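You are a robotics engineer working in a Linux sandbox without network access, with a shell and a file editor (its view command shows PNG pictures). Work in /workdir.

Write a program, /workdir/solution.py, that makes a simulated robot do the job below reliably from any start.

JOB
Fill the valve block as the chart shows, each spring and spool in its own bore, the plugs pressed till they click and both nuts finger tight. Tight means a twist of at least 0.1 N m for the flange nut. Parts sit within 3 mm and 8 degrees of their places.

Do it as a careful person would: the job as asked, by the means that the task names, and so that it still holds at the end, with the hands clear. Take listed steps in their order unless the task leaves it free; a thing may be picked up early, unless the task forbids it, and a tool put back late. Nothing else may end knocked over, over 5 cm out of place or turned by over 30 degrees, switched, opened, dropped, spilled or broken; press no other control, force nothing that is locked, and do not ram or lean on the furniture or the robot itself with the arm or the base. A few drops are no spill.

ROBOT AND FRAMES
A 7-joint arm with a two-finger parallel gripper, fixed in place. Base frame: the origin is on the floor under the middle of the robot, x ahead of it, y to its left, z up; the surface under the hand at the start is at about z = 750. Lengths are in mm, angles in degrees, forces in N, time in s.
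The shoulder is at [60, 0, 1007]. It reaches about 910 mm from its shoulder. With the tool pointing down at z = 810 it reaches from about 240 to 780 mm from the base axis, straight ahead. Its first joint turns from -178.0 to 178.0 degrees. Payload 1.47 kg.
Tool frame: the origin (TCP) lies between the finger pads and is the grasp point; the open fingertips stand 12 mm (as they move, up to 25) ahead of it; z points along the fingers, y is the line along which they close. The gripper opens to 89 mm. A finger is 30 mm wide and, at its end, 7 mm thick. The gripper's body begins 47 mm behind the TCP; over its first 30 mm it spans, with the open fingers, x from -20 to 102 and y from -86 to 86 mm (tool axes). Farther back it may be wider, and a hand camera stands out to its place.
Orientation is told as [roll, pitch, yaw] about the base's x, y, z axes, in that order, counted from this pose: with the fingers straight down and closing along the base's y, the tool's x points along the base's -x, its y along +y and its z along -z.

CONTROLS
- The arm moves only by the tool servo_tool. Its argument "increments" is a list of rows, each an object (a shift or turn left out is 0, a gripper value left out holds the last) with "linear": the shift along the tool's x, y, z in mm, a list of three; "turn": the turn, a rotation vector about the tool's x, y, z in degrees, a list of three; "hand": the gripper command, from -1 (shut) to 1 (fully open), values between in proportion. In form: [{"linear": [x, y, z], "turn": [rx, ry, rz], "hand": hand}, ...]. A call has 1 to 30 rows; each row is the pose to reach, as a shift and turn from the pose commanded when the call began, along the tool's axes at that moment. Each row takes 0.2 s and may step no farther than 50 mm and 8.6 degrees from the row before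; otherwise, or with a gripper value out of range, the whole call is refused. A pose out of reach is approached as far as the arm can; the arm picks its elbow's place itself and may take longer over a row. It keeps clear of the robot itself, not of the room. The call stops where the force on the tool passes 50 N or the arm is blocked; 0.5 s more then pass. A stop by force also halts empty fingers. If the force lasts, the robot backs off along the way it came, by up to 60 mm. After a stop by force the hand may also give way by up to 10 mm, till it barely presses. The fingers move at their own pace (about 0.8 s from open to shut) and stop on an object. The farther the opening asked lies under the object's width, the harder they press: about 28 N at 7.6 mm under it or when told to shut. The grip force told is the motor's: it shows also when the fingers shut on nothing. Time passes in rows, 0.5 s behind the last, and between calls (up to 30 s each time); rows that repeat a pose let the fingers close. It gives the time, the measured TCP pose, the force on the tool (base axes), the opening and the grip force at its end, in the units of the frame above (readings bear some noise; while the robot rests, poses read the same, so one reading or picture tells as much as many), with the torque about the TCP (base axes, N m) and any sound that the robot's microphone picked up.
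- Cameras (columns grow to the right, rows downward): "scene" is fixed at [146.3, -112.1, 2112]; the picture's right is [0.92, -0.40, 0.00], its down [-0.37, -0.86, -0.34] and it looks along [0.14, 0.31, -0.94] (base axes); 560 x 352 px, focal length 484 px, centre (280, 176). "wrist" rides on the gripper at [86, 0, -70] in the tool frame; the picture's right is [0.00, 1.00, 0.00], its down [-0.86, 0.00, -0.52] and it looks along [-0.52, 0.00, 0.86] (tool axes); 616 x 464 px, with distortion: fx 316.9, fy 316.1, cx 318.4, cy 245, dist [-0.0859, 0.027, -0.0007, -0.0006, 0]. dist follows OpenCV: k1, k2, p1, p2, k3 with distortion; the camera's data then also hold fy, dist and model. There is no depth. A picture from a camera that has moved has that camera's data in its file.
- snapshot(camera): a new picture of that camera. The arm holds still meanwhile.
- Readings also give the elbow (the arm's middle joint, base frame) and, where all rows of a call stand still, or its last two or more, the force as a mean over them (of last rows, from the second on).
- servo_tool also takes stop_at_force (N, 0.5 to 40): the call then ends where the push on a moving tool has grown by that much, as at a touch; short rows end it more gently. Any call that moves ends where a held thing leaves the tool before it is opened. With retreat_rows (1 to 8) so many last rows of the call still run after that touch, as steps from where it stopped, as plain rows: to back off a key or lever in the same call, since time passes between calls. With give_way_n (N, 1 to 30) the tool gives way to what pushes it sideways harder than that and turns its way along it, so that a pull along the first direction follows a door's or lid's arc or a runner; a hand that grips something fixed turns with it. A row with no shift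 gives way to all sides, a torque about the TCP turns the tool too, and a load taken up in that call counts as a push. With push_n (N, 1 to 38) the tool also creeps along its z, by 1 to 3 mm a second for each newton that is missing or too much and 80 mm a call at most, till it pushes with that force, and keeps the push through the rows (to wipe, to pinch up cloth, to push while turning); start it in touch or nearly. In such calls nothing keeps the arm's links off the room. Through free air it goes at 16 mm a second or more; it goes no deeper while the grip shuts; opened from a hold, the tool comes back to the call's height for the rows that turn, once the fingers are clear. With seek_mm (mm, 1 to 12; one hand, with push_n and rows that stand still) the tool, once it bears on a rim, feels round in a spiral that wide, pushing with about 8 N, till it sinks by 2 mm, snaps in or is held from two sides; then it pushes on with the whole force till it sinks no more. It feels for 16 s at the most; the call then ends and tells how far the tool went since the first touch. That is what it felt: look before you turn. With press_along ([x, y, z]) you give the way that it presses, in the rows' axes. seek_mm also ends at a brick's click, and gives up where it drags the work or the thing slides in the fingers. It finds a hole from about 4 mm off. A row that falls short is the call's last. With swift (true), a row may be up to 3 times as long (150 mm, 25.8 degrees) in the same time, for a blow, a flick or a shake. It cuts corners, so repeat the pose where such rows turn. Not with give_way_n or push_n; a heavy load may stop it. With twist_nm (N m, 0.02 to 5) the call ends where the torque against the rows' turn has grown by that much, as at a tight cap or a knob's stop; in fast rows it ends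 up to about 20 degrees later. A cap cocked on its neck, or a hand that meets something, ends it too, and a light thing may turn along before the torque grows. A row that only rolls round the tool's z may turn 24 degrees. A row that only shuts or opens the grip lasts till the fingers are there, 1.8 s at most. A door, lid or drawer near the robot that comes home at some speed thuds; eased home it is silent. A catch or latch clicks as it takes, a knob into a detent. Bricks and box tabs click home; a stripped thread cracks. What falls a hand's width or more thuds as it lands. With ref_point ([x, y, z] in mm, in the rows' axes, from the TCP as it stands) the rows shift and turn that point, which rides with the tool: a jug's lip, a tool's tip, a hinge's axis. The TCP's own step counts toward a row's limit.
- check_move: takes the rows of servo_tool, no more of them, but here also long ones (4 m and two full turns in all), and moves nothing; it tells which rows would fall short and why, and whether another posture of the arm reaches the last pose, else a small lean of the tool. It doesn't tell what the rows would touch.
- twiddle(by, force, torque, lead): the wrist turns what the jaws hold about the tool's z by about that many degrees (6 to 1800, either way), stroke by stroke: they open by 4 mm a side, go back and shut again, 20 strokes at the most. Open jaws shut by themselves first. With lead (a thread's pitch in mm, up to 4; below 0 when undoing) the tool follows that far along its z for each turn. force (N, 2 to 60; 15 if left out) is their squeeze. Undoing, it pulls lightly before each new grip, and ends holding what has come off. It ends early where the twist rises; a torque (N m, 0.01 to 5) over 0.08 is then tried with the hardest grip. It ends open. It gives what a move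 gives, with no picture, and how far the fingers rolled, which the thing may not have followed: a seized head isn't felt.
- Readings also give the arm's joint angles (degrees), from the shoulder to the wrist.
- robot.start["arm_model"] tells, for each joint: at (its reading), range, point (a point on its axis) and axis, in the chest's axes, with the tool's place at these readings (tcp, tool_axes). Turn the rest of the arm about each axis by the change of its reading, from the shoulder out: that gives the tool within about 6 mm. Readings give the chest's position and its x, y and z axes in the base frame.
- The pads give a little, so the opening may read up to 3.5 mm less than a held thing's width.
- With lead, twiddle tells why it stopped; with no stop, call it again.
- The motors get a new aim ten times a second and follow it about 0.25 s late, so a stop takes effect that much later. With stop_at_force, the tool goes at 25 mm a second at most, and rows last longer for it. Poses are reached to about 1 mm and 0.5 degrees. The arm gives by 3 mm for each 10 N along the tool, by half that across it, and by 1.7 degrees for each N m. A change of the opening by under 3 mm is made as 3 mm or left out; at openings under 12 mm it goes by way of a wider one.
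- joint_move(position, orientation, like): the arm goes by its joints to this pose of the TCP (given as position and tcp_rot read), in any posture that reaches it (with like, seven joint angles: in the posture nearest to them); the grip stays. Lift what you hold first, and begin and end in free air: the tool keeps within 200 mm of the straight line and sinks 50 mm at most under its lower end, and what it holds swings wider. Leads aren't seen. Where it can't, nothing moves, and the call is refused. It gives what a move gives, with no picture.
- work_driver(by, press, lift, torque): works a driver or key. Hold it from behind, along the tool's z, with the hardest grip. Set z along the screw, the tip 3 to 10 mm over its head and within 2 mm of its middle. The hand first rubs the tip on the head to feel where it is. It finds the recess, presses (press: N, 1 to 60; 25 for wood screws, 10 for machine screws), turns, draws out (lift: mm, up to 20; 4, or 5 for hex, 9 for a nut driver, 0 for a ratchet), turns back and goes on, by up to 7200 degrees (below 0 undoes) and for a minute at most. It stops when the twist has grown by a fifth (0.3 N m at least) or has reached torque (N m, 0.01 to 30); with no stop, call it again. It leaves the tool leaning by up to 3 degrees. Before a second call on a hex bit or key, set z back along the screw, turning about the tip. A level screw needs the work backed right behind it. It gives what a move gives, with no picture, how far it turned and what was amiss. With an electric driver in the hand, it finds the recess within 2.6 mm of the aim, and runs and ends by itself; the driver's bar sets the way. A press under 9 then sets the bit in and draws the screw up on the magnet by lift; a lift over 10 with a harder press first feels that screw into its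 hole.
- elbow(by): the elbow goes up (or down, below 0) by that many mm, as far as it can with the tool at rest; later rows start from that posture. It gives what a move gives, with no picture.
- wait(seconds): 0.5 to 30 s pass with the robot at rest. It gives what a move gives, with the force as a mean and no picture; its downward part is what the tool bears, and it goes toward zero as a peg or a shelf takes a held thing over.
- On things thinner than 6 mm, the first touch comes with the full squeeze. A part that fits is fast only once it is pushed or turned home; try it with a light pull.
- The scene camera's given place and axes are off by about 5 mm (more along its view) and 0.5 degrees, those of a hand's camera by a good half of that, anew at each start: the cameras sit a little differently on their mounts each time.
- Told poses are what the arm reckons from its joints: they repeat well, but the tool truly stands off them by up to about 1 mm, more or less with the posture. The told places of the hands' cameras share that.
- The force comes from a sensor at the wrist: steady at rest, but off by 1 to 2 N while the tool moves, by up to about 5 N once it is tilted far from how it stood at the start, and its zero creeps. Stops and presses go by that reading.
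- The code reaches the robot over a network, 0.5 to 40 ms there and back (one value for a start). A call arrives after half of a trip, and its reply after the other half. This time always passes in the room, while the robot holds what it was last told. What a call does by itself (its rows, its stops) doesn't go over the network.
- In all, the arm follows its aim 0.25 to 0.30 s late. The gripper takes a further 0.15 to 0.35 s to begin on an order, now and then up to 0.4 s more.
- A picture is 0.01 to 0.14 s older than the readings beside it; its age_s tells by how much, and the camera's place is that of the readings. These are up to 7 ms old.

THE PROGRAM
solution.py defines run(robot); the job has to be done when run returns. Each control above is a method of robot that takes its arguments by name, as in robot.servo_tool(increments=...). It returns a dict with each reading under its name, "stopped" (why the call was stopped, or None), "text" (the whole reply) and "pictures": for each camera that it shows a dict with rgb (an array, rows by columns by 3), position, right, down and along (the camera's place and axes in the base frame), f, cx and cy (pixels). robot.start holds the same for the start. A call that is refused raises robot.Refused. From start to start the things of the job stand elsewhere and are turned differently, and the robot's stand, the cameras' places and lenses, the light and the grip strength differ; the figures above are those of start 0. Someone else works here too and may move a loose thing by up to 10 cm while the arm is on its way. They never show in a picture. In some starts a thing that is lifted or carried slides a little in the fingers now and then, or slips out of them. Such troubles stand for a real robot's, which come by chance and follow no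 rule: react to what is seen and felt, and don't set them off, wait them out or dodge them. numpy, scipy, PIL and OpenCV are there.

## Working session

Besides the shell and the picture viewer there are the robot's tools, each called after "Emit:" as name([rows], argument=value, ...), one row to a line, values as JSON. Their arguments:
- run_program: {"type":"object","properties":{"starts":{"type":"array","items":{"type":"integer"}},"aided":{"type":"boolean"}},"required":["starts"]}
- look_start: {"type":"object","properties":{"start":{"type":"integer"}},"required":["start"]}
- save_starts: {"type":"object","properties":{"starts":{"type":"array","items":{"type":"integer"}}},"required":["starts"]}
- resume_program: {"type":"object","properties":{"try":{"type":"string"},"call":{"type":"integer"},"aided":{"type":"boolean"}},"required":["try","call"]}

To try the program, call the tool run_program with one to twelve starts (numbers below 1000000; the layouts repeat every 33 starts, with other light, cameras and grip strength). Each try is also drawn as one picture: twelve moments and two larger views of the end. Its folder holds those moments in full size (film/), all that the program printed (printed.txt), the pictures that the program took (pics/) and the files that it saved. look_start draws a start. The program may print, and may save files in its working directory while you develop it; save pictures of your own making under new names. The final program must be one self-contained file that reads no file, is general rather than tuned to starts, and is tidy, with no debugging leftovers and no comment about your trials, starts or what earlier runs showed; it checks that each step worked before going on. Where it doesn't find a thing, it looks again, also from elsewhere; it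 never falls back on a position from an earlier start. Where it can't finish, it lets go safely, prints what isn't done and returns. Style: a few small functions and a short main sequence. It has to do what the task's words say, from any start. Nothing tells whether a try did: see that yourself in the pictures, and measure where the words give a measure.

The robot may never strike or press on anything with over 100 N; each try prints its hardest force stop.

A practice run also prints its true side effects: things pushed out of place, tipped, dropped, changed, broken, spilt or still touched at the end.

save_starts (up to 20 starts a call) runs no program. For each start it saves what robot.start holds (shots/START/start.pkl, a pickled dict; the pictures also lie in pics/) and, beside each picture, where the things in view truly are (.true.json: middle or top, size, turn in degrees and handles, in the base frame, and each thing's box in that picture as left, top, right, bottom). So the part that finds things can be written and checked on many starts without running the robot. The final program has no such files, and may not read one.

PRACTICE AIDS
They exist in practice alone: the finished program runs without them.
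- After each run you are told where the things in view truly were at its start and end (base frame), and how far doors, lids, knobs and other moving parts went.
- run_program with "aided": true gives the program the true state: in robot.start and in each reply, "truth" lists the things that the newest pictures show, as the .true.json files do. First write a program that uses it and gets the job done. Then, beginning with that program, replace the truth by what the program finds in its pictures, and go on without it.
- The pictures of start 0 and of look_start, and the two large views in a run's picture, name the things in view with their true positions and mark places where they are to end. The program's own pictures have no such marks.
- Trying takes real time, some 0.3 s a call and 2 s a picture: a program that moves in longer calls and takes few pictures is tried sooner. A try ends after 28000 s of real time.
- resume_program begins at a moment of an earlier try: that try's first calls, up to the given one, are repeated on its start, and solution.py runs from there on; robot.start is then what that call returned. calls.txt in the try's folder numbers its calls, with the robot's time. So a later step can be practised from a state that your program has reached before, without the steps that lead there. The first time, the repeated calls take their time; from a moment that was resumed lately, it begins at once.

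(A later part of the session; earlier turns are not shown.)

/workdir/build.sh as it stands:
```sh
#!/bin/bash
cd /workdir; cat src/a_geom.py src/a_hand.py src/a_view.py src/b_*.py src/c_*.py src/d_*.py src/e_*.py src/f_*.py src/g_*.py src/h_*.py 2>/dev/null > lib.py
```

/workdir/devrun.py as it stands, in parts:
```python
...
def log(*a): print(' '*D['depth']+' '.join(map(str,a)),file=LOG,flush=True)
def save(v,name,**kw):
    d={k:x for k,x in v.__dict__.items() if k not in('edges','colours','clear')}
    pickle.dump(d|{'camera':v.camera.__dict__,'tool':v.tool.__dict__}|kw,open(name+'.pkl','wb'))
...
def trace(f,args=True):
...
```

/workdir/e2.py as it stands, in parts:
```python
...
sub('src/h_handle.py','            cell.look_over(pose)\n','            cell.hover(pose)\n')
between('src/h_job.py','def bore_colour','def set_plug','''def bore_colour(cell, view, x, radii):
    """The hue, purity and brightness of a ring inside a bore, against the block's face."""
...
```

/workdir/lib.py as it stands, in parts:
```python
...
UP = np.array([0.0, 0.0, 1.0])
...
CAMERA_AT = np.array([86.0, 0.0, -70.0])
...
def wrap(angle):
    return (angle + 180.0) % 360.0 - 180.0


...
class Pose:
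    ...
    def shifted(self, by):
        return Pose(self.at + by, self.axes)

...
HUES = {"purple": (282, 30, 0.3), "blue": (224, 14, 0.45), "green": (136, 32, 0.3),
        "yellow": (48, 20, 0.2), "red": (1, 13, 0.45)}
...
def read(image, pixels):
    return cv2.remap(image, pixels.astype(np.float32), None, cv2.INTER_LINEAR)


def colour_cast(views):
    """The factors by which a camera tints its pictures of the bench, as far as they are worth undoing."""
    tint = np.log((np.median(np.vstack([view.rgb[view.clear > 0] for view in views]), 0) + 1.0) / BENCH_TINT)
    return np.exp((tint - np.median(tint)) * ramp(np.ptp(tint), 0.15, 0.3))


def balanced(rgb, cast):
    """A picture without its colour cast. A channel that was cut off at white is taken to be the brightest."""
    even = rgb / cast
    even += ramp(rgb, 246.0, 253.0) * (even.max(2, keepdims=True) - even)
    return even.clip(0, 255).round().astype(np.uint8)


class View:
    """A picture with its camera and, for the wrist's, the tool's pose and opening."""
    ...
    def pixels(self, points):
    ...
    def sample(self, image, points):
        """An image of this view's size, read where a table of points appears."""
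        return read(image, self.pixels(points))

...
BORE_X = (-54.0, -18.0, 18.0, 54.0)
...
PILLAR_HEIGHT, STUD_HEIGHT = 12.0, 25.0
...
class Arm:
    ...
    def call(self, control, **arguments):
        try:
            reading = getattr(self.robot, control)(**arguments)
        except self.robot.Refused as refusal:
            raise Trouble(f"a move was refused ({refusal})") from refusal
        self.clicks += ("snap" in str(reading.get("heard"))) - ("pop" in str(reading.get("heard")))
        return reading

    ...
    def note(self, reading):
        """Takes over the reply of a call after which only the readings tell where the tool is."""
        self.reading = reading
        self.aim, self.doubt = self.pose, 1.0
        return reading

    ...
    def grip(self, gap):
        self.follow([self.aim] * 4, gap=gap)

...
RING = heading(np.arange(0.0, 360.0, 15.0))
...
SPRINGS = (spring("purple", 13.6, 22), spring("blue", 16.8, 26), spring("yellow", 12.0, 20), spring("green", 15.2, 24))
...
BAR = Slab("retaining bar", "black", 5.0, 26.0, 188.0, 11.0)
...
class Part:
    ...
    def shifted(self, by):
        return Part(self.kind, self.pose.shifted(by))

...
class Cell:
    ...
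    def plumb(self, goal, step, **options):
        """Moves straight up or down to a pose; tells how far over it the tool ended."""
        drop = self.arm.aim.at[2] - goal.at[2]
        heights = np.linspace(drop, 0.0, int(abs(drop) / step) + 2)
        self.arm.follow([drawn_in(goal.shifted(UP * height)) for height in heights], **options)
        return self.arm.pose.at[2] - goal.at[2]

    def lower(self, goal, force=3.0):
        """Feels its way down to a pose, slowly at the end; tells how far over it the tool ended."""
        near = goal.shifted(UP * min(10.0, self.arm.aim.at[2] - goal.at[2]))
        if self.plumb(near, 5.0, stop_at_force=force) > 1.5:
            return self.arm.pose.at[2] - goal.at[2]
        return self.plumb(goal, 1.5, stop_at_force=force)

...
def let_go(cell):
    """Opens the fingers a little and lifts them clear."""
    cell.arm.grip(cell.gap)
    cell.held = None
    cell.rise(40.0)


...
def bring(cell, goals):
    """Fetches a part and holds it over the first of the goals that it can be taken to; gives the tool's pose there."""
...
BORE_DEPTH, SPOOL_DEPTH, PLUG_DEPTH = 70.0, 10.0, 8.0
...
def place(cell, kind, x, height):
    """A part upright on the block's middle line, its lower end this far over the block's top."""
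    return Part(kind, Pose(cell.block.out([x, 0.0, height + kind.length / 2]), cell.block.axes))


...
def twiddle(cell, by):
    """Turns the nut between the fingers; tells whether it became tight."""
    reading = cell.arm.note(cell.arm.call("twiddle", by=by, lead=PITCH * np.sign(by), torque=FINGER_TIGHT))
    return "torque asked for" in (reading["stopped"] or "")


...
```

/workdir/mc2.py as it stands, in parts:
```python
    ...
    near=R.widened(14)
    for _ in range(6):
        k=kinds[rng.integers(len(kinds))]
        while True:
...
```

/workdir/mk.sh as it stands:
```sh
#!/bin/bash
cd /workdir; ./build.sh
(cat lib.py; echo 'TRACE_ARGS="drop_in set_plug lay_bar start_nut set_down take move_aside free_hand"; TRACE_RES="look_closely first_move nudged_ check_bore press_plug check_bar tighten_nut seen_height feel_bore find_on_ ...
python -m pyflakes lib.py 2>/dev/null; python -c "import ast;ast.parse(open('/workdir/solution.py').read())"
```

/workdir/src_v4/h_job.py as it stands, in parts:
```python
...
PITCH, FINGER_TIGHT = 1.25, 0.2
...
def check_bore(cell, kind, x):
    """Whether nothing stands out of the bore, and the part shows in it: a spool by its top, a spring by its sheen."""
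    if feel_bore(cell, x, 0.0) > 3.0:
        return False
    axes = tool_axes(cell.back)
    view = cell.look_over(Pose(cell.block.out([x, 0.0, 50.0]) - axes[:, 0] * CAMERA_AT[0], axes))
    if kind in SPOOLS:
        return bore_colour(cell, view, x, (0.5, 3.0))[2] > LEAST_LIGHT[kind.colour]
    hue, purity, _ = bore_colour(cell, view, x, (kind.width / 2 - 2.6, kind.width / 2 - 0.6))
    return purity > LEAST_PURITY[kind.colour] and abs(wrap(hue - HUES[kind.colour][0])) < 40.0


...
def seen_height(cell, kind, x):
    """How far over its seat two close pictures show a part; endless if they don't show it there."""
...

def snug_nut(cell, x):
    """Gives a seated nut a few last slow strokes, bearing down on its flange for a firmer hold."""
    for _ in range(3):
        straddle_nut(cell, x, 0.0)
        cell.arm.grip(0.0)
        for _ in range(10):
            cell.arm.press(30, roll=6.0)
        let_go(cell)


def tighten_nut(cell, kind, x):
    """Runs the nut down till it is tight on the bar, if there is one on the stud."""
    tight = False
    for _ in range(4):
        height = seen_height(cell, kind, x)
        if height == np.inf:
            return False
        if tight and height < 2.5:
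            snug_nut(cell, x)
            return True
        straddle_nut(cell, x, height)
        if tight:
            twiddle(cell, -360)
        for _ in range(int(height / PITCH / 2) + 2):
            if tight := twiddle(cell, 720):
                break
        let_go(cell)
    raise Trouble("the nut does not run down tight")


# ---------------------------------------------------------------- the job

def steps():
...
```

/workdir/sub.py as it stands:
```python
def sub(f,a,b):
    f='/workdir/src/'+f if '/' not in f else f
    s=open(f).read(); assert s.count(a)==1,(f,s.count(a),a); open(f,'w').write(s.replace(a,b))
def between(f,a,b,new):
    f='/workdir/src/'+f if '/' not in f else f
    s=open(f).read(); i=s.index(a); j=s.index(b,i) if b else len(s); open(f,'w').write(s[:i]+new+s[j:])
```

```bash
cd /workdir && cat > solution.py <<'E'
import numpy as np, json
def show(tag,r):
    print('==',tag,r['text'][:900].replace('\n',' | '))
def truth(robot,tag):
    robot.wait(seconds=0.5)
    r=robot.snapshot(camera='wrist')
    for t in r.get('truth',[]):
        if 'nut' in t['name']: print(tag,{k:t[k] for k in t if k!='box'})
def run(robot):
    show('start',robot.start)
    truth(robot,'before')
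    r=robot.twiddle(by=1080,lead=1.25,torque=0.2); show('twiddle',r)
    truth(robot,'after')
E

```

```text
(no output)
```

Emit:
resume_program(try="049_start214", call=582, aided=true)

```text
start 214: the program ran to its end; ended at 1034 s after 5 calls; force stops 0; side effects: none; picture: runs/050_start214/film.png
truly, at the start (base frame, mm): purple spring middle [322.0, 626.0, 761.0], turned -47.0 degrees; gold spool middle [192.0, 461.0, 771.0], turned 162.0 degrees; blue spring middle [426.0, 398.0, 763.0], turned -176.0 degrees; silver spool middle [394.0, 546.0, 759.0], turned -133.0 degrees; red spool middle [457.0, 558.0, 772.0], turned 5.0 degrees; green spring middle [371.0, 258.0, 762.0], turned -56.0 degrees; black spool middle [545.0, 488.0, 770.0], turned 137.0 degrees; retaining bar middle [601.0, 226.0, 764.0], turned -45.0 degrees; bore plug middle [304.0, 377.0, 760.0], turned 19.0 degrees; bore plug middle [719.0, 245.0, 760.0], turned 3.0 degrees; bore plug middle [664.0, 396.0, 760.0], turned -28.0 degrees; bore plug middle [402.0, 327.0, 760.0], turned 7.0 degrees; flange nut middle [581.0, 318.0, 755.0], turned -120.0 degrees; flange nut middle [350.0, 305.0, 755.0], turned 128.0 degrees; pinion pin middle [717.0, 18.0, 772.0], turned -45.0 degrees
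truly, at the end (base frame, mm): retaining bar middle [496.0, 438.0, 849.0], turned 135.0 degrees; bore plug middle [508.0, 426.0, 836.0], turned -70.0 degrees; bore plug middle [457.0, 477.0, 836.0], turned 124.0 degrees; bore plug middle [482.0, 451.0, 836.0], turned 62.0 degrees; bore plug middle [533.0, 400.0, 836.0], turned -82.0 degrees; flange nut middle [438.0, 495.0, 861.0], turned -20.0 degrees; valve chart middle [639.0, 607.0, 908.0], turned -46.0 degrees; seal kit middle [120.0, 700.0, 759.0], turned 41.0 degrees
truly, parts that move: blue mailer right inner wall turns from 90 (shut) to 0 (open) degrees: 0 at the start, 0 to 0 on the way, 0 at the end
== start time: 970.1 | position: [438.7, 495.2, 887.6] | tcp_rot: [-0.1, -0.1, -120.0] | wrist_force: [0.6, 1.2, -2.9] | wrist_torque: [0.07, -0.05, -0.05] | finger_gap: 12.9 | grasp_force: 27.8 | joint angles: [38.1, 35.4, 19.5, 82.7, -12.4, 64.0, -0.3] | elbow: [213.9, 144.1, 1217.1] | joints allow a turn about the tool's z of: [190.0, -190.0] | chest position: [0.1, 0.1, 1006.9] | chest axes: [[1.0, 0.0, -0.0001], [0.0, 1.0, -0.0001], [0.0001, 0.0001, 1.0]] | stopped in row 6: the force on the tool changed by as much as was asked; the commanded pose now lies on the row's line, as far along as the tool got
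before {'name': 'flange nut', 'centre': [439.0, 495.0, 866.0], 'size': [17.0, 17.0, 11.0], 'yaw': -30.0, 'tilt': 0, 'foot_top_z': [860.0, 871.0]}
before {'name': 'flange nut', 'centre': [350.0, 305.0, 755.0], 'size': [17.0, 17.0, 11.0], 'yaw': 128.0, 'tilt': 0, 'foot_top_z': [750.0, 761.0]}
== twiddle time: 1032.8 | position: [438.7, 494.9, 886.1] | tcp_rot: [0.3, -0.4, 69.5] | wrist_force: [-0.1, -0.1, 0.3] | mean force: [-0.19, -0.03, 0.35] | wrist_torque: [-0.01, -0.02, -0.04] | finger_gap: 21.1 | grasp_force: 0.1 | joint angles: [60.1, 34.0, -10.2, 83.8, 6.9, 62.4, 159.0] | elbow: [171.1, 175.0, 1221.0] | chest position: [-0.0, 0.0, 1006.9] | chest axes: [[1.0, 0.0, 0.0], [0.0, 1.0, 0.0], [0.0, 0.0, 1.0]] | fingers rolled: 1070.0 | strokes: 7
after {'name': 'flange nut', 'centre': [438.0, 495.0, 861.0], 'size': [17.0, 17.0, 11.0], 'yaw': -20.0, 'tilt': 0, 'foot_top_z': [856.0, 866.0]}
after {'name': 'flange nut', 'centre': [350.0, 305.0, 755.0], 'size': [17.0, 17.0, 11.0], 'yaw': 128.0, 'tilt': 0, 'foot_top_z': [750.0, 761.0]}
```

```bash
cd /workdir && cat > solution.py <<'E'
import numpy as np, json
def show(tag,r):
    print('==',tag,r['text'][:900].replace('\n',' | '))
def truth(robot,tag):
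    robot.wait(seconds=0.5)
    r=robot.snapshot(camera='wrist')
    for t in r.get('truth',[]):
        if 'nut' in t['name']: print(tag,{k:t[k] for k in t if k!='box'})
def run(robot):
    r=robot.twiddle(by=1080,lead=1.25*np.sign(1080),torque=0.2); show('twiddle',r)
    truth(robot,'after')
E

```

```text
(no output)
```

Emit:
resume_program(try="049_start214", call=582, aided=true)

```text
start 214: the program ran to its end; ended at 991 s after 3 calls; force stops 0; side effects: none; picture: runs/051_start214/film.png
truly, at the start (base frame, mm): purple spring middle [322.0, 626.0, 761.0], turned -47.0 degrees; gold spool middle [192.0, 461.0, 771.0], turned 162.0 degrees; blue spring middle [426.0, 398.0, 763.0], turned -176.0 degrees; silver spool middle [394.0, 546.0, 759.0], turned -133.0 degrees; red spool middle [457.0, 558.0, 772.0], turned 5.0 degrees; green spring middle [371.0, 258.0, 762.0], turned -56.0 degrees; black spool middle [545.0, 488.0, 770.0], turned 137.0 degrees; retaining bar middle [601.0, 226.0, 764.0], turned -45.0 degrees; bore plug middle [304.0, 377.0, 760.0], turned 19.0 degrees; bore plug middle [719.0, 245.0, 760.0], turned 3.0 degrees; bore plug middle [664.0, 396.0, 760.0], turned -28.0 degrees; bore plug middle [402.0, 327.0, 760.0], turned 7.0 degrees; flange nut middle [581.0, 318.0, 755.0], turned -120.0 degrees; flange nut middle [350.0, 305.0, 755.0], turned 128.0 degrees; pinion pin middle [717.0, 18.0, 772.0], turned -45.0 degrees
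truly, at the end (base frame, mm): retaining bar middle [496.0, 438.0, 849.0], turned 135.0 degrees; bore plug middle [508.0, 426.0, 836.0], turned -70.0 degrees; bore plug middle [457.0, 477.0, 836.0], turned 124.0 degrees; bore plug middle [482.0, 451.0, 836.0], turned 62.0 degrees; bore plug middle [533.0, 400.0, 836.0], turned -82.0 degrees; flange nut middle [438.0, 495.0, 857.0], turned -170.0 degrees; flange nut middle [350.0, 305.0, 755.0], turned 128.0 degrees; valve chart middle [639.0, 607.0, 908.0], turned -46.0 degrees; seal kit middle [120.0, 700.0, 759.0], turned 41.0 degrees
== twiddle time: 989.7 | position: [438.6, 491.5, 890.4] | tcp_rot: [0.0, 0.0, -110.2] | wrist_force: [0.2, -0.2, 0.1] | mean force: [0.13, -0.17, 0.16] | wrist_torque: [0.01, 0.04, -0.04] | finger_gap: 0.0 | grasp_force: 22.4 | joint angles: [36.5, 34.8, 21.3, 83.7, -13.3, 64.0, -9.6] | elbow: [216.1, 139.0, 1219.9] | chest position: [-0.0, 0.0, 1006.9] | chest axes: [[1.0, 0.0, 0.0], [0.0, 1.0, 0.0], [0.0, 0.0, 1.0]] | fingers rolled: 170.0 | strokes: 2 | stopped: the grip shut on nothing
after {'name': 'flange nut', 'centre': [438.0, 495.0, 857.0], 'size': [17.0, 17.0, 11.0], 'yaw': -170.0, 'tilt': 0, 'foot_top_z': [851.0, 862.0]}
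after {'name': 'flange nut', 'centre': [350.0, 305.0, 755.0], 'size': [17.0, 17.0, 11.0], 'yaw': 128.0, 'tilt': 0, 'foot_top_z': [750.0, 761.0]}
```

```bash
cd /workdir; ls -t exp*.py | head -3; cat exp7.py; echo ------; cat exp6.py | head -60
```

```text
exp7.py
exp6.py
exp3.py
def run(robot):
    arm=Arm(robot)
    block=spot_block(View(robot.start['pictures']['scene']))
    back=bearing(block.axes[:,1])
    v=[arm.look_from(camera_pose(block.at,270,back))]
    block,_,qual=fit_block(v,spot_block(v[0]))
    for s,u in ((-90,-30),(-90,70),(90,0)):
        v.append(arm.look_from(Pose(block.out([u,0,125]),tool_axes(back+s))))
    block,m,qual=fit_block(v,block,True,(12,8,4,2,2));log(block.at,bearing(block.axes[:,0]),m,qual)
    back=bearing(block.axes[:,1])
    def touch(u,w,z0,side,gap,lean=0):
        ax=tool_axes(back+side,lean)
        go(arm,Pose(block.out([u,w,90]),ax),gap=gap)
        arm.line(Pose(block.out([u,w,z0+32]),ax));arm.rest()
        f0=arm.force
        arm.line(Pose(block.out([u,w,z0+18]),ax),step=0.5,stop_at_force=3);z1=arm.pose.at[2];f1=arm.force
        arm.rest();log(u,w,gap,arm.gap,'tip z',z1-tip_ahead(gap),arm.pose.at[2]-tip_ahead(gap),f0,f1,arm.force)
        arm.note(robot.servo_tool(increments=[{}]*8,push_n=6));log('   push',arm.pose.at[2]-tip_ahead(gap),arm.force)
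        arm.line(Pose(block.out([u,w,90]),ax))
    touch(0,0,0,0,0)
    touch(36,16,0,90,0)
    touch(-18,0,0,90,24)
    touch(80,0,26,0,0)
    touch(-80,0,12,90,14)
    touch(0,-150,-82,0,0)
    touch(0,-150,-82,0,24)
------
def run(robot):
    arm=Arm(robot)
    q=arm.polar();q[0]=400;q[5]=0;q[2]=1150
    arm.follow(arc(arm.polar(),q))
    cam=View(robot.start['pictures']['scene']).camera
    at=cam.out([170,-20,520])
    log(at)
    z=cam.axes[:,0]
    # bring tool to horizontal in steps
    def axes(roll):
        x=turn(z*roll)@(-cam.axes[:,2]);return np.c_[x,np.cross(z,x),z]
    arm.follow(arc(arm.polar(),np.array([430,bearing(at-SHOULDER),1300,0,-45,0.])))
    arm.line(Pose(at,axes(0)));log(arm.reading['text'])
    n=0
    for roll in (0,45,90,135,180):
        arm.line(Pose(at,axes(roll)))
        for gap in (OPEN,24):
            arm.grip(gap);arm.rest()
            v=View(robot.snapshot(camera='scene')['pictures']['scene'],arm.pose,arm.gap);save(v,'h%d'%n);n+=1
            log(roll,arm.pose.at,arm.reading['joint angles'])
```

```bash
cd /workdir && cat runs/049_start35/printed.txt; ls runs/049_start35/pics | grep png | tr '\n' ' '; cat src/a_view.py; cat bores.py
```

```text
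Mishap: the green spring was not found.
Mishap: the green spring was not found.
Mishap: the green spring was not found.
Mishap: the green spring was not found.
Mishap: the green spring was not found.
Mishap: the green spring was not found.
Mishap: the green spring was not found.
Mishap: the green spring was not found.
Stopped: the green spring could not be fitted. Not done: green spring in bore 4, black spool in bore 4, plug in bore 1, plug in bore 2, plug in bore 3, plug in bore 4, bar on the studs, nut 1, nut 2.
000_scene.png 000_wrist.png 005_wrist.png 009_wrist.png 012_wrist.png 017_wrist.png 022_wrist.png 027_wrist.png 031_wrist.png 036_wrist.png 040_wrist.png 045_wrist.png 050_wrist.png 054_wrist.png 059_wrist.png 064_wrist.png 069_wrist.png 074_wrist.png 088_wrist.png 093_wrist.png 098_wrist.png 1000_wrist.png 1005_wrist.png 1010_wrist.png 1014_wrist.png 1019_wrist.png 1023_wrist.png 1027_wrist.png 1031_wrist.png 1035_wrist.png 1041_wrist.png 1046_wrist.png 1050_wrist.png 1054_wrist.png 1058_wrist.png 1062_wrist.png 1066_wrist.png 1070_wrist.png 1084_wrist.png 1089_wrist.png 1094_wrist.png 1098_wrist.png 1103_wrist.png 1107_wrist.png 1111_wrist.png 1115_wrist.png 1119_wrist.png 1124_wrist.png 1129_wrist.png 1133_wrist.png 1138_wrist.png 1142_wrist.png 1146_wrist.png 1150_wrist.png 1154_wrist.png 1160_wrist.png 1165_wrist.png 1169_wrist.png 1174_wrist.png 1178_wrist.png 1182_wrist.png 1186_wrist.png 1190_wrist.png 1203_wrist.png 1208_wrist.png 1213_wrist.png 1218_wrist.png 1223_wrist.png 1227_wrist.png 1231_wrist.png 1235_wrist.png 1239_wrist.png 1244_wrist.png 1249_wrist.png 1253_wrist.png 1258_wrist.png 1262_wrist.png 1266_wrist.png 126_wrist.png 1270_wrist.png 1274_wrist.png 1280_wrist.png 1285_wrist.png 1289_wrist.png 1294_wrist.png 1298_wrist.png 1302_wrist.png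 1306_wrist.png 1310_wrist.png 131_wrist.png 1324_wrist.png 136_wrist.png 142_wrist.png 166_wrist.png 171_wrist.png 176_wrist.png 180_wrist.png 205_wrist.png 210_wrist.png 216_wrist.png 220_wrist.png 243_wrist.png 250_wrist.png 254_wrist.png 259_wrist.png 284_wrist.png 289_wrist.png 293_wrist.png 297_wrist.png 319_wrist.png 325_wrist.png 332_wrist.png 337_wrist.png 361_wrist.png 366_wrist.png 370_wrist.png 374_wrist.png 379_wrist.png 383_wrist.png 387_wrist.png 391_wrist.png 396_wrist.png 401_wrist.png 406_wrist.png 410_wrist.png 416_wrist.png 420_wrist.png 424_wrist.png 428_wrist.png 432_wrist.png 437_wrist.png 443_wrist.png 447_wrist.png 451_wrist.png 455_wrist.png 459_wrist.png 463_wrist.png 467_wrist.png 482_wrist.png 487_wrist.png 492_wrist.png 496_wrist.png 501_wrist.png 505_wrist.png 509_wrist.png 513_wrist.png 517_wrist.png 522_wrist.png 527_wrist.png 532_wrist.png 537_wrist.png 541_wrist.png 545_wrist.png 549_wrist.png 553_wrist.png 557_wrist.png 562_wrist.png 567_wrist.png 572_wrist.png 576_wrist.png 580_wrist.png 584_wrist.png 588_wrist.png 603_wrist.png 608_wrist.png 613_wrist.png 618_wrist.png 622_wrist.png 626_wrist.png 630_wrist.png 634_wrist.png 638_wrist.png 643_wrist.png 648_wrist.png 652_wrist.png 657_wrist.png 661_wrist.png 665_wrist.png 669_wrist.png 673_wrist.png 678_wrist.png 684_wrist.png 688_wrist.png 693_wrist.png 697_wrist.png 701_wrist.png 705_wrist.png 709_wrist.png 724_wrist.png 729_wrist.png 734_wrist.png 738_wrist.png 742_wrist.png 746_wrist.png 750_wrist.png 754_wrist.png 758_wrist.png 764_wrist.png 769_wrist.png 773_wrist.png 777_wrist.png 781_wrist.png 785_wrist.png 789_wrist.png 793_wrist.png 798_wrist.png 803_wrist.png 807_wrist.png 813_wrist.png 817_wrist.png 821_wrist.png 825_wrist.png 829_wrist.png 843_wrist.png 848_wrist.png 854_wrist.png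 858_wrist.png 863_wrist.png 867_wrist.png 871_wrist.png 875_wrist.png 879_wrist.png 884_wrist.png 889_wrist.png 893_wrist.png 898_wrist.png 903_wrist.png 907_wrist.png 911_wrist.png 915_wrist.png 920_wrist.png 925_wrist.png 930_wrist.png 934_wrist.png 938_wrist.png 942_wrist.png 946_wrist.png 951_wrist.png 964_wrist.png 969_wrist.png 974_wrist.png 978_wrist.png 983_wrist.png 987_wrist.png 992_wrist.png 996_wrist.png 

# ---------------------------------------------------------------- pictures

HUES = {"purple": (282, 30, 0.3), "blue": (224, 14, 0.45), "green": (136, 32, 0.3),
        "yellow": (48, 20, 0.2), "red": (1, 13, 0.45)}
BENCH_TINT = np.array([0.93, 1.0, 1.05])


def read(image, pixels):
    return cv2.remap(image, pixels.astype(np.float32), None, cv2.INTER_LINEAR)


def colour_cast(views):
    """The factors by which a camera tints its pictures of the bench, as far as they are worth undoing."""
    tint = np.log((np.median(np.vstack([view.rgb[view.clear > 0] for view in views]), 0) + 1.0) / BENCH_TINT)
    return np.exp((tint - np.median(tint)) * ramp(np.ptp(tint), 0.15, 0.3))


def balanced(rgb, cast):
    """A picture without its colour cast. A channel that was cut off at white is taken to be the brightest."""
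    even = rgb / cast
    even += ramp(rgb, 246.0, 253.0) * (even.max(2, keepdims=True) - even)
    return even.clip(0, 255).round().astype(np.uint8)


class View:
    """A picture with its camera and, for the wrist's, the tool's pose and opening."""

    def __init__(self, picture, tool=None, gap=None):
        self.rgb, self.tool, self.gap = np.ascontiguousarray(picture["rgb"]), tool, gap
        self.camera = Pose(np.array(picture["position"], float),
                           np.array([picture["right"], picture["down"], picture["along"]], float).T)
        self.lens = np.array([[picture["f"], 0.0, picture["cx"]],
                              [0.0, picture.get("fy", picture["f"]), picture["cy"]], [0.0, 0.0, 1.0]])
        self.dist = np.array(picture.get("dist", np.zeros(5)), float)

    def remounted(self, error):
        """This view with its camera shifted and turned in its own axes, and then raised."""
        view = copy.copy(self)
        view.camera = Pose(self.camera.out(error[:3]) + error[6] * UP, self.camera.axes @ turn(error[3:6]))
        return view

    def pixels(self, points):
        q = self.camera.into(points)
        depth = np.maximum(q[..., 2], 1e-3)
        x, y = np.clip(q[..., 0] / depth, -3, 3), np.clip(q[..., 1] / depth, -3, 3)
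        k1, k2, p1, p2, k3 = self.dist
        r2 = x * x + y * y
        gain = 1 + r2 * (k1 + r2 * (k2 + r2 * k3))
        u = x * gain + 2 * p1 * x * y + p2 * (r2 + 2 * x * x)
        v = y * gain + 2 * p2 * x * y + p1 * (r2 + 2 * y * y)
        return np.stack([self.lens[0, 0] * u + self.lens[0, 2], self.lens[1, 1] * v + self.lens[1, 2]], -1)

    def sample(self, image, points):
        """An image of this view's size, read where a table of points appears."""
        return read(image, self.pixels(points))

    def mask(self, solids):
        """The pixels that convex solids, each given by its corners, cover."""
        mask = np.zeros(self.rgb.shape[:2], np.uint8)
        for corners in solids:
            cv2.fillConvexPoly(mask, cv2.convexHull((self.pixels(corners) * 8).astype(np.int32)), 1, shift=3)
        return mask

    @cached_property
    def clear(self):
        """One where the fingers don't hide the room, else zero."""
        fingers = self.mask([self.tool.out(grid(*box)) for box in finger_boxes(self.gap)])
        return 1 - cv2.dilate(fingers, np.ones((3, 3))).astype(np.float32)

    @cached_property
    def edges(self):
        """Each pixel's edge as a vector at twice its angle, about one long whatever its contrast."""
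        smooth = cv2.GaussianBlur(self.rgb.astype(np.float32), (0, 0), 0.8)
        dy, dx = np.gradient(smooth, axis=(0, 1))
        xx, yy, xy = (dx * dx).sum(2), (dy * dy).sum(2), (dx * dy).sum(2)
        level = 2.5 * cv2.GaussianBlur(xx + yy, (0, 0), 2.0) + 4.0 * np.median(xx + yy)
        return np.dstack([xx - yy, 2 * xy]) * (self.clear / level)[..., None]

    @cached_property
    def colours(self):
        """How much each pixel looks like each of the parts' colours, from zero to one."""
        smooth = cv2.GaussianBlur(self.rgb, (0, 0), 0.8)
        hue, purity, light = cv2.split(cv2.cvtColor(smooth.astype(np.float32), cv2.COLOR_RGB2HSV))
        around = cv2.medianBlur(smooth.max(2), 81) + 1.0
        maps = {name: ramp(abs(wrap(hue - middle)), spread, 0.6 * spread) * ramp(purity, least, least + 0.2)
                * ramp(light, 20, 40) for name, (middle, spread, least) in HUES.items()}
        maps["white"] = ramp(purity, 0.25, 0.15) * ramp(light / np.minimum(around, 165.0), 1.15, 1.5)
        maps["vivid"] = ramp(purity, 0.38, 0.48) * ramp(light, 30, 50)
        # Blackened steel is no darker than the bench, but a little more violet.
        violet = np.log(cv2.GaussianBlur(smooth.astype(np.float32), (0, 0), 1.2) + 8.0) @ [0.5, -1.0, 0.5]
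        bench = np.median(violet[(self.clear > 0) & (purity < 0.4) & (light <= np.median(light) + 20)])
        maps["black"] = ramp(violet - bench, 0.025, 0.055) * ramp(purity, 0.42, 0.3) * ramp(light, 230, 190)
        return {name: (image * self.clear).astype(np.float32) for name, image in maps.items()}


def plane(frame, xs, ys, z=0.0):
    """A grid of points in a frame, rows along its y."""
    x, y = np.meshgrid(xs, ys)
    return frame.out(np.stack([x, y, np.full_like(x, z, float)], -1))


def match_pattern(image, pattern, angles):
    """The best score of a pattern in an image, with its angle and its middle's column and row."""
    grain = np.random.default_rng(0).normal(0, 6, image.shape).astype(np.float32)
    best = (-1.0, 0.0, None)
    for angle in angles:
        spin = cv2.getRotationMatrix2D((image.shape[1] / 2, image.shape[0] / 2), angle, 1.0)
        spun = cv2.warpAffine(image.astype(np.float32), spin, image.shape[::-1]) + grain
        _, score, _, corner = cv2.minMaxLoc(cv2.matchTemplate(spun, pattern, cv2.TM_CCOEFF_NORMED))
        if score > best[0]:
            middle = np.add(corner, (np.array(pattern.shape[::-1]) - 1) / 2)
            best = (score, angle, cv2.invertAffineTransform(spin) @ [*middle, 1.0])
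    return best
import sys,glob,json,numpy as np,cv2
from PIL import Image
import lib
ends={101:((610,40),(610,-120)),104:((544,460),(658,346)),107:((474,389),(587,276)),110:((544,460),(658,346)),113:((509,495),(622,382)),116:((474,460),(587,346)),119:((610,240),(610,80)),122:((610,440),(610,280)),125:((438,424),(552,311)),128:((560,290),(560,130)),131:((544,389),(658,276)),133:((509,354),(622,240))}
if len(sys.argv)>2: ends=eval(sys.argv[2])
rows=[]
for s,(a,b) in ends.items():
    a,b=np.array(a,float),np.array(b,float);m=(a+b)/2;u=(b-a)/np.linalg.norm(b-a)
    tiles=[]
    for f in sorted(glob.glob(f'runs/{sys.argv[1]}_start{s}/pics/*_wrist.json'),key=lambda f:int(f.split('/')[-1].split('_')[0])):
        j=json.load(open(f))
        p=np.array(j['position'])
        for n,x in enumerate(lib.BORE_X,1):
            c=m+u*x
            if np.linalg.norm(p[:2]-c)<7 and abs(p[2]-954)<12:
                j['rgb']=np.array(Image.open(f[:-4]+'png').convert('RGB'))
                v=lib.View(j)
                px=v.pixels(np.array([*c,834.]))
                t=cv2.getRectSubPix(v.rgb,(90,90),(float(px[0]),float(px[1])))
                t=cv2.resize(t,(100,100)); 
                t=(255*(t/255.)**0.7).astype(np.uint8)
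                cv2.putText(t,f'{s} b{n}',(1,10),0,0.38,(255,0,0),1)
                tiles.append(t)
    print(s,len(tiles))
    rows.append(tiles)
W=max(map(len,rows))
Image.fromarray(np.vstack([np.hstack(r+[np.zeros((100,100,3),np.uint8)]*(W-len(r))) for r in rows])).save('bores.png')
```

```bash
cd /workdir && cat t60.py; cat > t61.py <<'E'
import sys,glob,json,numpy as np,cv2,colorsys
from PIL import Image
import lib
from lib import *
def load(f,gap=89.,cast=np.ones(3)):
    j=json.load(open(f)); j['rgb']=balanced(np.array(Image.open(f[:-4]+'png').convert('RGB')),cast)
    v=View(j)
    cam=np.array([[0,1,0],[-.857,0,-.515],[-.515,0,.857]]).T
    axes=v.camera.axes@cam.T
    v.tool=Pose(v.camera.at-axes@CAMERA_AT,axes); v.gap=gap
    return v
def files(d): return sorted(glob.glob(f'runs/{d}/pics/*_wrist.json'),key=lambda f:int(f.split('/')[-1].split('_')[0]))
if __name__=='__main__':
    fs=files('049_start35')
    cast=colour_cast([load(f) for f in fs[1:5]]);print(cast)
    a,b=np.array((610,40.)),np.array((610,-120.));m=(a+b)/2;u=(b-a)/160
    tiles=[]
    for f in fs:
        p=np.array(json.load(open(f))['position'])
        for n,x in enumerate(BORE_X,1):
            c=m+u*x
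            if np.linalg.norm(p[:2]-c)<7 and abs(p[2]-954)<12:
                col=[]
                for k in (np.ones(3),cast):
                    v=load(f,0,k);px=v.pixels(np.array([*c,834.]))
                    t=cv2.resize(cv2.getRectSubPix(v.rgb,(90,90),(float(px[0]),float(px[1]))),(200,200));col.append(t)
                    mouth=np.array([*c,834.]);rgb=v.rgb.astype(np.float32);kind=SPRINGS[n-1]
                    inside=v.sample(rgb,mouth-SPOOL_DEPTH*UP+np.linspace(kind.width/2-2.6,kind.width/2-.6,8)[:,None,None]*RING).mean((0,1))
                    face=np.median(v.sample(rgb,mouth+13*RING[None]),(0,1))
                    h,s,l=colorsys.rgb_to_hsv(*(inside/face))
                    print(f.split('/')[-1],n,inside.round(),face.round(),round(h*360),round(s,2),round(l,2))
                tiles.append(np.vstack(col))
    Image.fromarray(np.hstack(tiles[:8])).save('m.png')
E
python t61.py
```

```text
from dev import *
import time,sys
from multiprocessing import Pool
cv2.setNumThreads(1)
W=[*SPRINGS,*SPOOLS,*[PLUG]*4,NUT,NUT]
def job(a):
    run,gain=a
    fs=sorted(glob.glob(f'runs/{run}/v*.pkl'));ds=[pickle.load(open(f,'rb')) for f in fs[:12]];vs=[mkview(d) for d in ds]
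    b=Pose(**ds[6]['block']);T=[t for d in ds for t in d['truth']]
    for v in vs: v.rgb=(v.rgb*np.array(gain)).clip(0,255).astype(np.uint8)
    cast=colour_cast(vs[:4]);vs=vs[4:]
    for v in vs: v.rgb=balanced(v.rgb,cast)
    if run=='042_start35': cv2.imwrite('m.png',B(np.hstack([vs[0].rgb,vs[4].rgb])))
    R=station_relief(b);R=R.plus(chart_solids(vs,b))
    R=R.plus(clutter_solids(vs,R));bar=list(filter(None,[find_bar(vs,R)]));F=bar+find_parts(W,vs,R,bar,[])
    o=[]
    for f in F:
        c=[t for t in T if t['name']==f.kind.name]
        d=min((np.linalg.norm(f.pose.at-t['centre']) for t in c),default=-1)
        if d>4 or d<0 or f.score<0.55: o.append(f"{f.kind.name} s{f.score:.2f} d{d:.0f}")
    return f"{a} cast {cast.round(2)} n{len(F)} bar{len(bar)} "+'; '.join(o)
if __name__=='__main__':
    G=[(1,1,1),(1.6,1,.72),(.7,1,1.6),(.8,1.3,.8),(1.25,1,.85)]
    for r in Pool(2).imap(job,[('042_start35',(1,1,1))]+[(r,g) for r in ('042_start26','040_start19','037_start101') for g in G],1): print(r,flush=True)
[1.65616117 1.         0.7334428 ]
126_wrist.json 1 [32. 13. 12.] [255. 218. 169.] 351 0.51 0.13
126_wrist.json 1 [19. 13. 16.] [230. 218. 230.] 334 0.27 0.08
166_wrist.json 1 [247. 164.  64.] [255. 211. 164.] 40 0.6 0.97
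166_wrist.json 1 [165. 164.  87.] [223. 211. 223.] 66 0.5 0.78
205_wrist.json 2 [24. 13. 13.] [255. 204. 158.] 324 0.31 0.09
205_wrist.json 2 [14. 13. 18.] [215. 204. 215.] 248 0.21 0.08
243_wrist.json 2 [210. 133. 104.] [255. 191. 148.] 359 0.16 0.83
243_wrist.json 2 [135. 133. 141.] [202. 191. 202.] 184 0.05 0.7
284_wrist.json 3 [37. 15.  6.] [255. 213. 165.] 20 0.76 0.15
284_wrist.json 3 [23. 15.  8.] [225. 213. 225.] 34 0.66 0.1
319_wrist.json 3 [184.  28.  17.] [255. 217. 169.] 3 0.86 0.72
319_wrist.json 3 [111.  28.  23.] [230. 217. 230.] 4 0.79 0.48
361_wrist.json 4 [26. 17.  9.] [255. 208. 162.] 39 0.48 0.1
361_wrist.json 4 [16. 17. 12.] [221. 208. 221.] 85 0.38 0.08
482_wrist.json 4 [25. 17.  8.] [255. 223. 174.] 36 0.53 0.1
482_wrist.json 4 [15. 17. 11.] [237. 223. 237.] 86 0.41 0.08
603_wrist.json 4 [24. 17.  8.] [255. 228. 177.] 35 0.54 0.1
603_wrist.json 4 [15. 17. 11.] [241. 228. 241.] 86 0.41 0.07
724_wrist.json 4 [31. 20. 11.] [255. 211. 164.] 34 0.46 0.12
724_wrist.json 4 [18. 20. 15.] [224. 211. 224.] 87 0.33 0.1
843_wrist.json 4 [28. 20.  9.] [255. 239. 186.] 32 0.55 0.11
843_wrist.json 4 [17. 20. 13.] [254. 239. 254.] 88 0.39 0.08
964_wrist.json 4 [28. 19.  9.] [255. 232. 181.] 33 0.54 0.11
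964_wrist.json 4 [17. 19. 13.] [247. 232. 247.] 87 0.39 0.08
1084_wrist.json 4 [20. 13.  6.] [255. 208. 162.] 42 0.55 0.08
1084_wrist.json 4 [12. 13.  8.] [221. 208. 221.] 82 0.46 0.06
1203_wrist.json 4 [22. 15.  7.] [255. 215. 167.] 39 0.54 0.09
1203_wrist.json 4 [13. 15.  9.] [228. 215. 228.] 83 0.44 0.07
1324_wrist.json 4 [18. 13.  5.] [255. 217. 169.] 42 0.59 0.07
1324_wrist.json 4 [11. 13.  7.] [230. 217. 230.] 82 0.51 0.06
```

View /workdir/m.png

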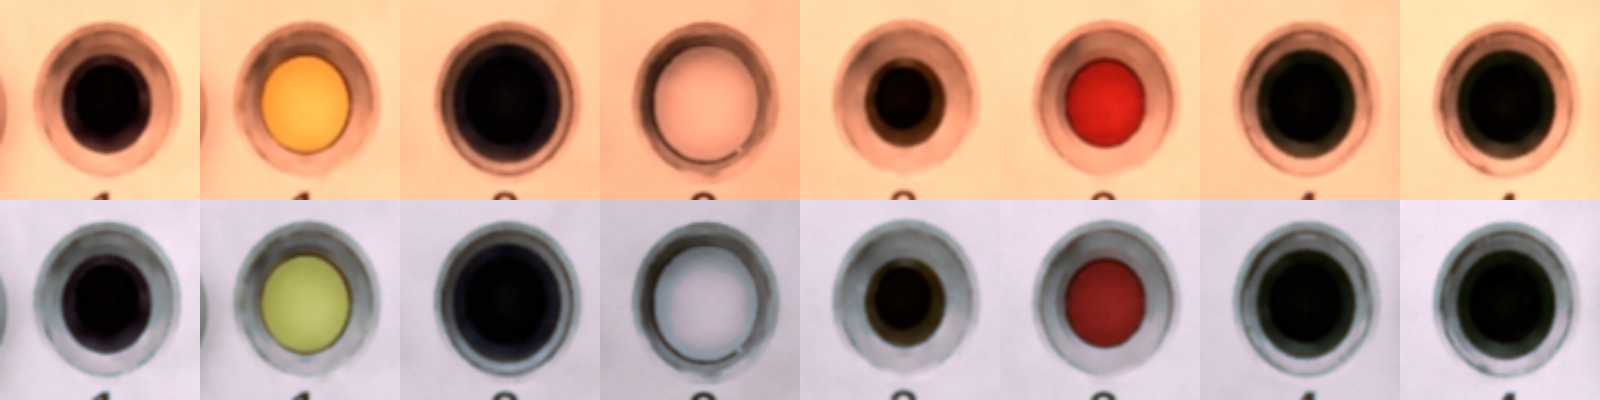

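```bash
cd /workdir; grep -h -B1 "^ *colour" runs/*/log.txt | grep -A1 "in block" | grep -v '^--' | paste - - | python -c "
import sys,re,collections
R=collections.defaultdict(list)
for l in sys.stdin:
    a,b=l.split('colour')
    names=re.findall(r\"\('([a-z ]+)'\",a)
    R[tuple(names)].append(eval(b))
import numpy as np
for k,v in R.items():
    v=np.array(v);print(k,len(v),'hue',np.percentile(v[:,0],[0,10,50,90,100]).round(),'pur',np.percentile(v[:,1],[0,10,50,90,100]).round(2),'light',np.percentile(v[:,2],[0,50,100]).round(2))
    if not k: print(v[np.argsort(-v[:,1])][:60].round(2).tolist())
"
cat > t62.py <<'E'
from t61 import *
fs=files('049_start35')
for n in ('126','205','284','361','1324'):
    f=[x for x in fs if x.endswith('/'+n+'_wrist.json')][0]
    v=load(f,0);g=cv2.GaussianBlur(v.rgb.astype(np.float32),(0,0),2)
    p=v.camera.at;px=v.pixels(np.array([p[0],p[1],824.])).round().astype(int)
    w=g[px[1]-12:px[1]+12,px[0]-12:px[0]+12].reshape(-1,3);print(n,w[w.sum(1).argmin()].round(1))
    a=v.rgb.reshape(-1,3).astype(float)
    print([ (lo,np.median(a[(a[:,1]>=lo)&(a[:,1]<hi)],0).tolist()) for lo,hi in ((0,4),(4,8),(8,14),(14,24),(24,40),(40,70),(70,120),(120,160))])
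E
python t62.py
```

```text
126 [4.1 0.9 0.9]
[(0, [12.0, 2.0, 0.0]), (4, [18.0, 5.0, 2.0]), (8, [28.0, 10.0, 4.0]), (14, [41.0, 19.0, 10.0]), (24, [58.0, 31.0, 22.0]), (40, [94.0, 57.0, 42.0]), (70, [132.0, 83.0, 61.0]), (120, [219.0, 130.0, 94.0])]
205 [3.8 1.3 1. ]
[(0, [9.0, 2.0, 1.0]), (4, [17.0, 5.0, 2.0]), (8, [27.0, 10.0, 5.0]), (14, [38.0, 19.0, 12.0]), (24, [56.0, 31.0, 21.0]), (40, [95.0, 60.0, 45.0]), (70, [146.0, 78.0, 54.0]), (120, [225.0, 141.0, 105.0])]
284 [6.7 1.5 0.4]
[(0, [12.0, 2.0, 0.0]), (4, [17.0, 5.0, 2.0]), (8, [27.0, 10.0, 5.0]), (14, [40.0, 19.0, 11.0]), (24, [57.0, 31.0, 21.0]), (40, [97.0, 60.0, 45.0]), (70, [130.0, 81.0, 60.0]), (120, [222.0, 138.0, 99.0])]
361 [3.  1.6 0.5]
[(0, [11.0, 2.0, 0.0]), (4, [18.0, 5.0, 2.0]), (8, [27.0, 11.0, 5.0]), (14, [40.0, 20.0, 12.0]), (24, [57.0, 30.0, 21.0]), (40, [97.0, 60.0, 46.0]), (70, [128.0, 81.0, 61.0]), (120, [222.0, 135.0, 97.0])]
1324 [3.3 1.9 0.5]
[(0, [11.0, 2.0, 0.0]), (4, [18.0, 5.0, 2.0]), (8, [27.0, 10.0, 5.0]), (14, [40.0, 19.0, 12.0]), (24, [57.0, 30.0, 21.0]), (40, [97.0, 61.0, 46.0]), (70, [127.0, 80.0, 60.0]), (120, [226.0, 139.0, 101.0])]Traceback (most recent call last):
  File "<string>", line 7, in <module>
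    R[tuple(names)].append(eval(b))
                           ~~~~^^^
  File "<string>", line 1
    purple spring [93.15299987792969, 0.09600000083446503, 0.07199999690055847]
           ^^^^^^
SyntaxError: invalid syntax
```

```bash
cd /workdir && cat > t63.py <<'E'
import sys,re,collections,glob,numpy as np
R=collections.defaultdict(list)
for f in glob.glob('runs/*/log.txt'):
    L=open(f).read().split('\n');cur=None
    for i,l in enumerate(L):
        m=re.search(r'drop_in\( ?([a-z]+ [a-z]+)',l)
        if m: cur=m.group(1)
        if l.strip().startswith('colour'):
            v=eval(l[l.index('['):]);names=tuple(re.findall(r"\('([a-z ]+)'",L[i-1])) if 'in block' in L[i-1] else '?'
            if cur and 'spring' in cur: R[cur].append((v,f.split('/')[1],names,L[i+1].strip()[-5:]))
for k,v in R.items():
    for ok in (' True','False'):
        w=np.array([x[0] for x in v if x[3]==ok])
        if len(w): print(k,ok,len(w),'hue',np.percentile(w[:,0],[0,10,50,90,100]).round(),'pur',np.percentile(w[:,1],[0,10,50,90,100]).round(2),'light',np.percentile(w[:,2],[0,50,100]).round(2))
    print('   false:',[(np.round(x[0],2).tolist(),x[1]) for x in v if x[3]=='False'][:14])
E
python t63.py
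```

```text
purple spring  True 63 hue [258. 265. 270. 278. 286.] pur [0.27 0.4  0.56 0.62 0.66] light [0.01 0.05 0.08]
purple spring False 17 hue [ 18.  18.  21. 172. 276.] pur [0.01 0.05 0.53 0.58 0.59] light [0.01 0.12 0.16]
   false: [([84.95, 0.05, 0.08], '022_start48'), ([20.47, 0.57, 0.13], '042_start35'), ([18.03, 0.53, 0.16], '042_start35'), ([20.7, 0.56, 0.12], '042_start35'), ([18.42, 0.58, 0.12], '042_start35'), ([18.57, 0.58, 0.12], '042_start35'), ([17.51, 0.59, 0.12], '042_start35'), ([20.78, 0.55, 0.12], '042_start35'), ([19.9, 0.58, 0.12], '042_start35'), ([20.04, 0.58, 0.12], '042_start35'), ([69.82, 0.1, 0.07], '019_start8'), ([85.64, 0.13, 0.07], '021_start25'), ([110.5, 0.04, 0.11], '040_start19'), ([93.15, 0.1, 0.07], '018_start12')]
blue spring  True 62 hue [224. 226. 229. 231. 234.] pur [0.47 0.53 0.63 0.68 0.74] light [0.02 0.09 0.13]
blue spring False 15 hue [ 41.  52.  81. 149. 164.] pur [0.03 0.04 0.07 0.11 0.13] light [0.09 0.12 0.15]
   false: [([40.53, 0.07, 0.14], '022_start51'), ([80.76, 0.1, 0.1], '022_start62'), ([70.58, 0.07, 0.1], '019_start8'), ([127.1, 0.04, 0.12], '020_start20'), ([132.54, 0.05, 0.12], '020_start20'), ([77.15, 0.1, 0.15], '037_start131'), ([68.98, 0.03, 0.1], '021_start13'), ([70.66, 0.04, 0.09], '021_start13'), ([103.41, 0.04, 0.14], '019_start10'), ([87.32, 0.04, 0.09], '019_start13'), ([48.26, 0.09, 0.14], '024_start93'), ([160.46, 0.07, 0.12], '018_start26'), ([163.97, 0.07, 0.12], '018_start26'), ([81.93, 0.12, 0.1], '020_start25')]
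yellow spring  True 56 hue [21. 26. 34. 36. 37.] pur [0.63 0.7  0.78 0.84 0.86] light [0.02 0.08 0.13]
yellow spring False 40 hue [ 42.  52.  99. 189. 214.] pur [0.05 0.06 0.09 0.18 0.21] light [0.04 0.07 0.1 ]
   false: [([213.95, 0.11, 0.1], '019_start17'), ([184.1, 0.09, 0.1], '021_start18'), ([186.32, 0.1, 0.1], '021_start18'), ([193.53, 0.1, 0.09], '021_start18'), ([110.82, 0.06, 0.09], '021_start19'), ([98.15, 0.06, 0.1], '021_start19'), ([105.9, 0.06, 0.09], '021_start19'), ([101.43, 0.08, 0.05], '018_start22'), ([96.56, 0.09, 0.04], '018_start22'), ([95.22, 0.05, 0.05], '018_start22'), ([100.68, 0.05, 0.06], '018_start22'), ([100.82, 0.07, 0.05], '018_start22'), ([65.82, 0.1, 0.05], '019_start8'), ([52.82, 0.08, 0.06], '018_start4')]
green spring  True 55 hue [109. 119. 126. 135. 140.] pur [0.33 0.37 0.47 0.55 0.64] light [0.01 0.05 0.08]
green spring False 9 hue [ 42.  62.  86. 138. 215.] pur [0.   0.01 0.04 0.13 0.16] light [0.01 0.08 0.12]
   false: [([67.18, 0.08, 0.08], '019_start8'), ([86.45, 0.12, 0.07], '021_start25'), ([78.33, 0.03, 0.08], '021_start13'), ([96.27, 0.05, 0.12], '019_start10'), ([70.33, 0.04, 0.08], '019_start13'), ([119.02, 0.16, 0.01], '018_start12'), ([98.71, 0.04, 0.05], '018_start14'), ([214.57, 0.02, 0.12], '024_start92'), ([42.26, 0.0, 0.11], '019_start11')]
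```

```bash
cd /workdir && cp -r src src_v5 && grep -l "did not meet its stud" runs/*/log.txt runs/*/printed.txt; cat sub.py; python - <<'E'
from sub import *
f='src/h_job.py'
sub(f,"abs(wrap(hue - HUES[kind.colour][0])) < 40.0","abs(wrap(hue - HUES[kind.colour][0])) < 60.0")
sub(f,'''def snug_nut(cell, x):''','''def restart_nut(cell, height):
    """Pulls lightly at the straddled nut. If it has only slid down its stud, it's set on anew; tells whether it was."""
    on_top = cell.arm.aim.shifted(UP * (STUD_HEIGHT - PILLAR_HEIGHT - BAR.length - height))
    cell.arm.grip(0.0)
    if cell.plumb(on_top.shifted(6.0 * UP), 1.5, stop_at_force=6.0) < -3.0:
        return False
    cell.lower(on_top.shifted(-4.0 * UP))
    twiddle(cell, 1080)
    return True


def snug_nut(cell, x):''')
between(f,'def tighten_nut(cell, kind, x):','''# ---------------------------------------------------------------- the job
''','''XX''') if False else None
sub(f,'''    for _ in range(4):
        height = seen_height(cell, kind, x)''','''    for _ in range(6):
        height = seen_height(cell, kind, x)''')
sub(f,'''        if tight:
            twiddle(cell, -360)
        for _ in range(int(height / PITCH / 2) + 2):
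            if tight := twiddle(cell, 720):
                break
        let_go(cell)
''','''        if tight:
            twiddle(cell, -360)
        if height >= 2.5 or not restart_nut(cell, height):
            tight = any(twiddle(cell, 720) for _ in range(int(height / PITCH / 2) + 2))
        let_go(cell)
''')
E
./build.sh; grep -h "seen_height ->" runs/0{16,37,42}_*/log.txt | awk '{print $3}' | tr '\n' ' '
```

```text
def sub(f,a,b):
    f='/workdir/src/'+f if '/' not in f else f
    s=open(f).read(); assert s.count(a)==1,(f,s.count(a),a); open(f,'w').write(s.replace(a,b))
def between(f,a,b,new):
    f='/workdir/src/'+f if '/' not in f else f
    s=open(f).read(); i=s.index(a); j=s.index(b,i) if b else len(s); open(f,'w').write(s[:i]+new+s[j:])
0.30 4.00 0.00 3.60 0.00 0.30 3.70 -0.30 4.00 0.00 0.70 3.70 0.30 4.00 0.30 -0.30 4.00 0.30 4.00 0.30 
```

```bash
cd /workdir && cat > chaos4.py <<'E'

# ---- only bar and nuts; nut 1 is let go without being threaded, nut 2 is run nearly down
_steps=steps
def steps(): return _steps()[-3:]
def set_out_nuts(cell): pass
restart_nut=trace(restart_nut);twiddle=trace(twiddle)
_tw=twiddle
def start_nut(cell,kind,x):
    cell.lower(bring(cell, [place(cell, kind, x, STUD_HEIGHT)]).shifted(-4.0 * UP))
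    if x<0:
        cell.plumb(cell.arm.aim.shifted(2.0*UP),1.0)
        log('first', cell.arm.call('twiddle',by=250,lead=0.01)['text'][-120:])
        cell.arm.note(cell.arm.call('wait',seconds=0.5))
    else:
        twiddle(cell,1080);twiddle(cell,720)
    let_go(cell)
E
./mk.sh chaos4.py
```

```text
(no output)
```

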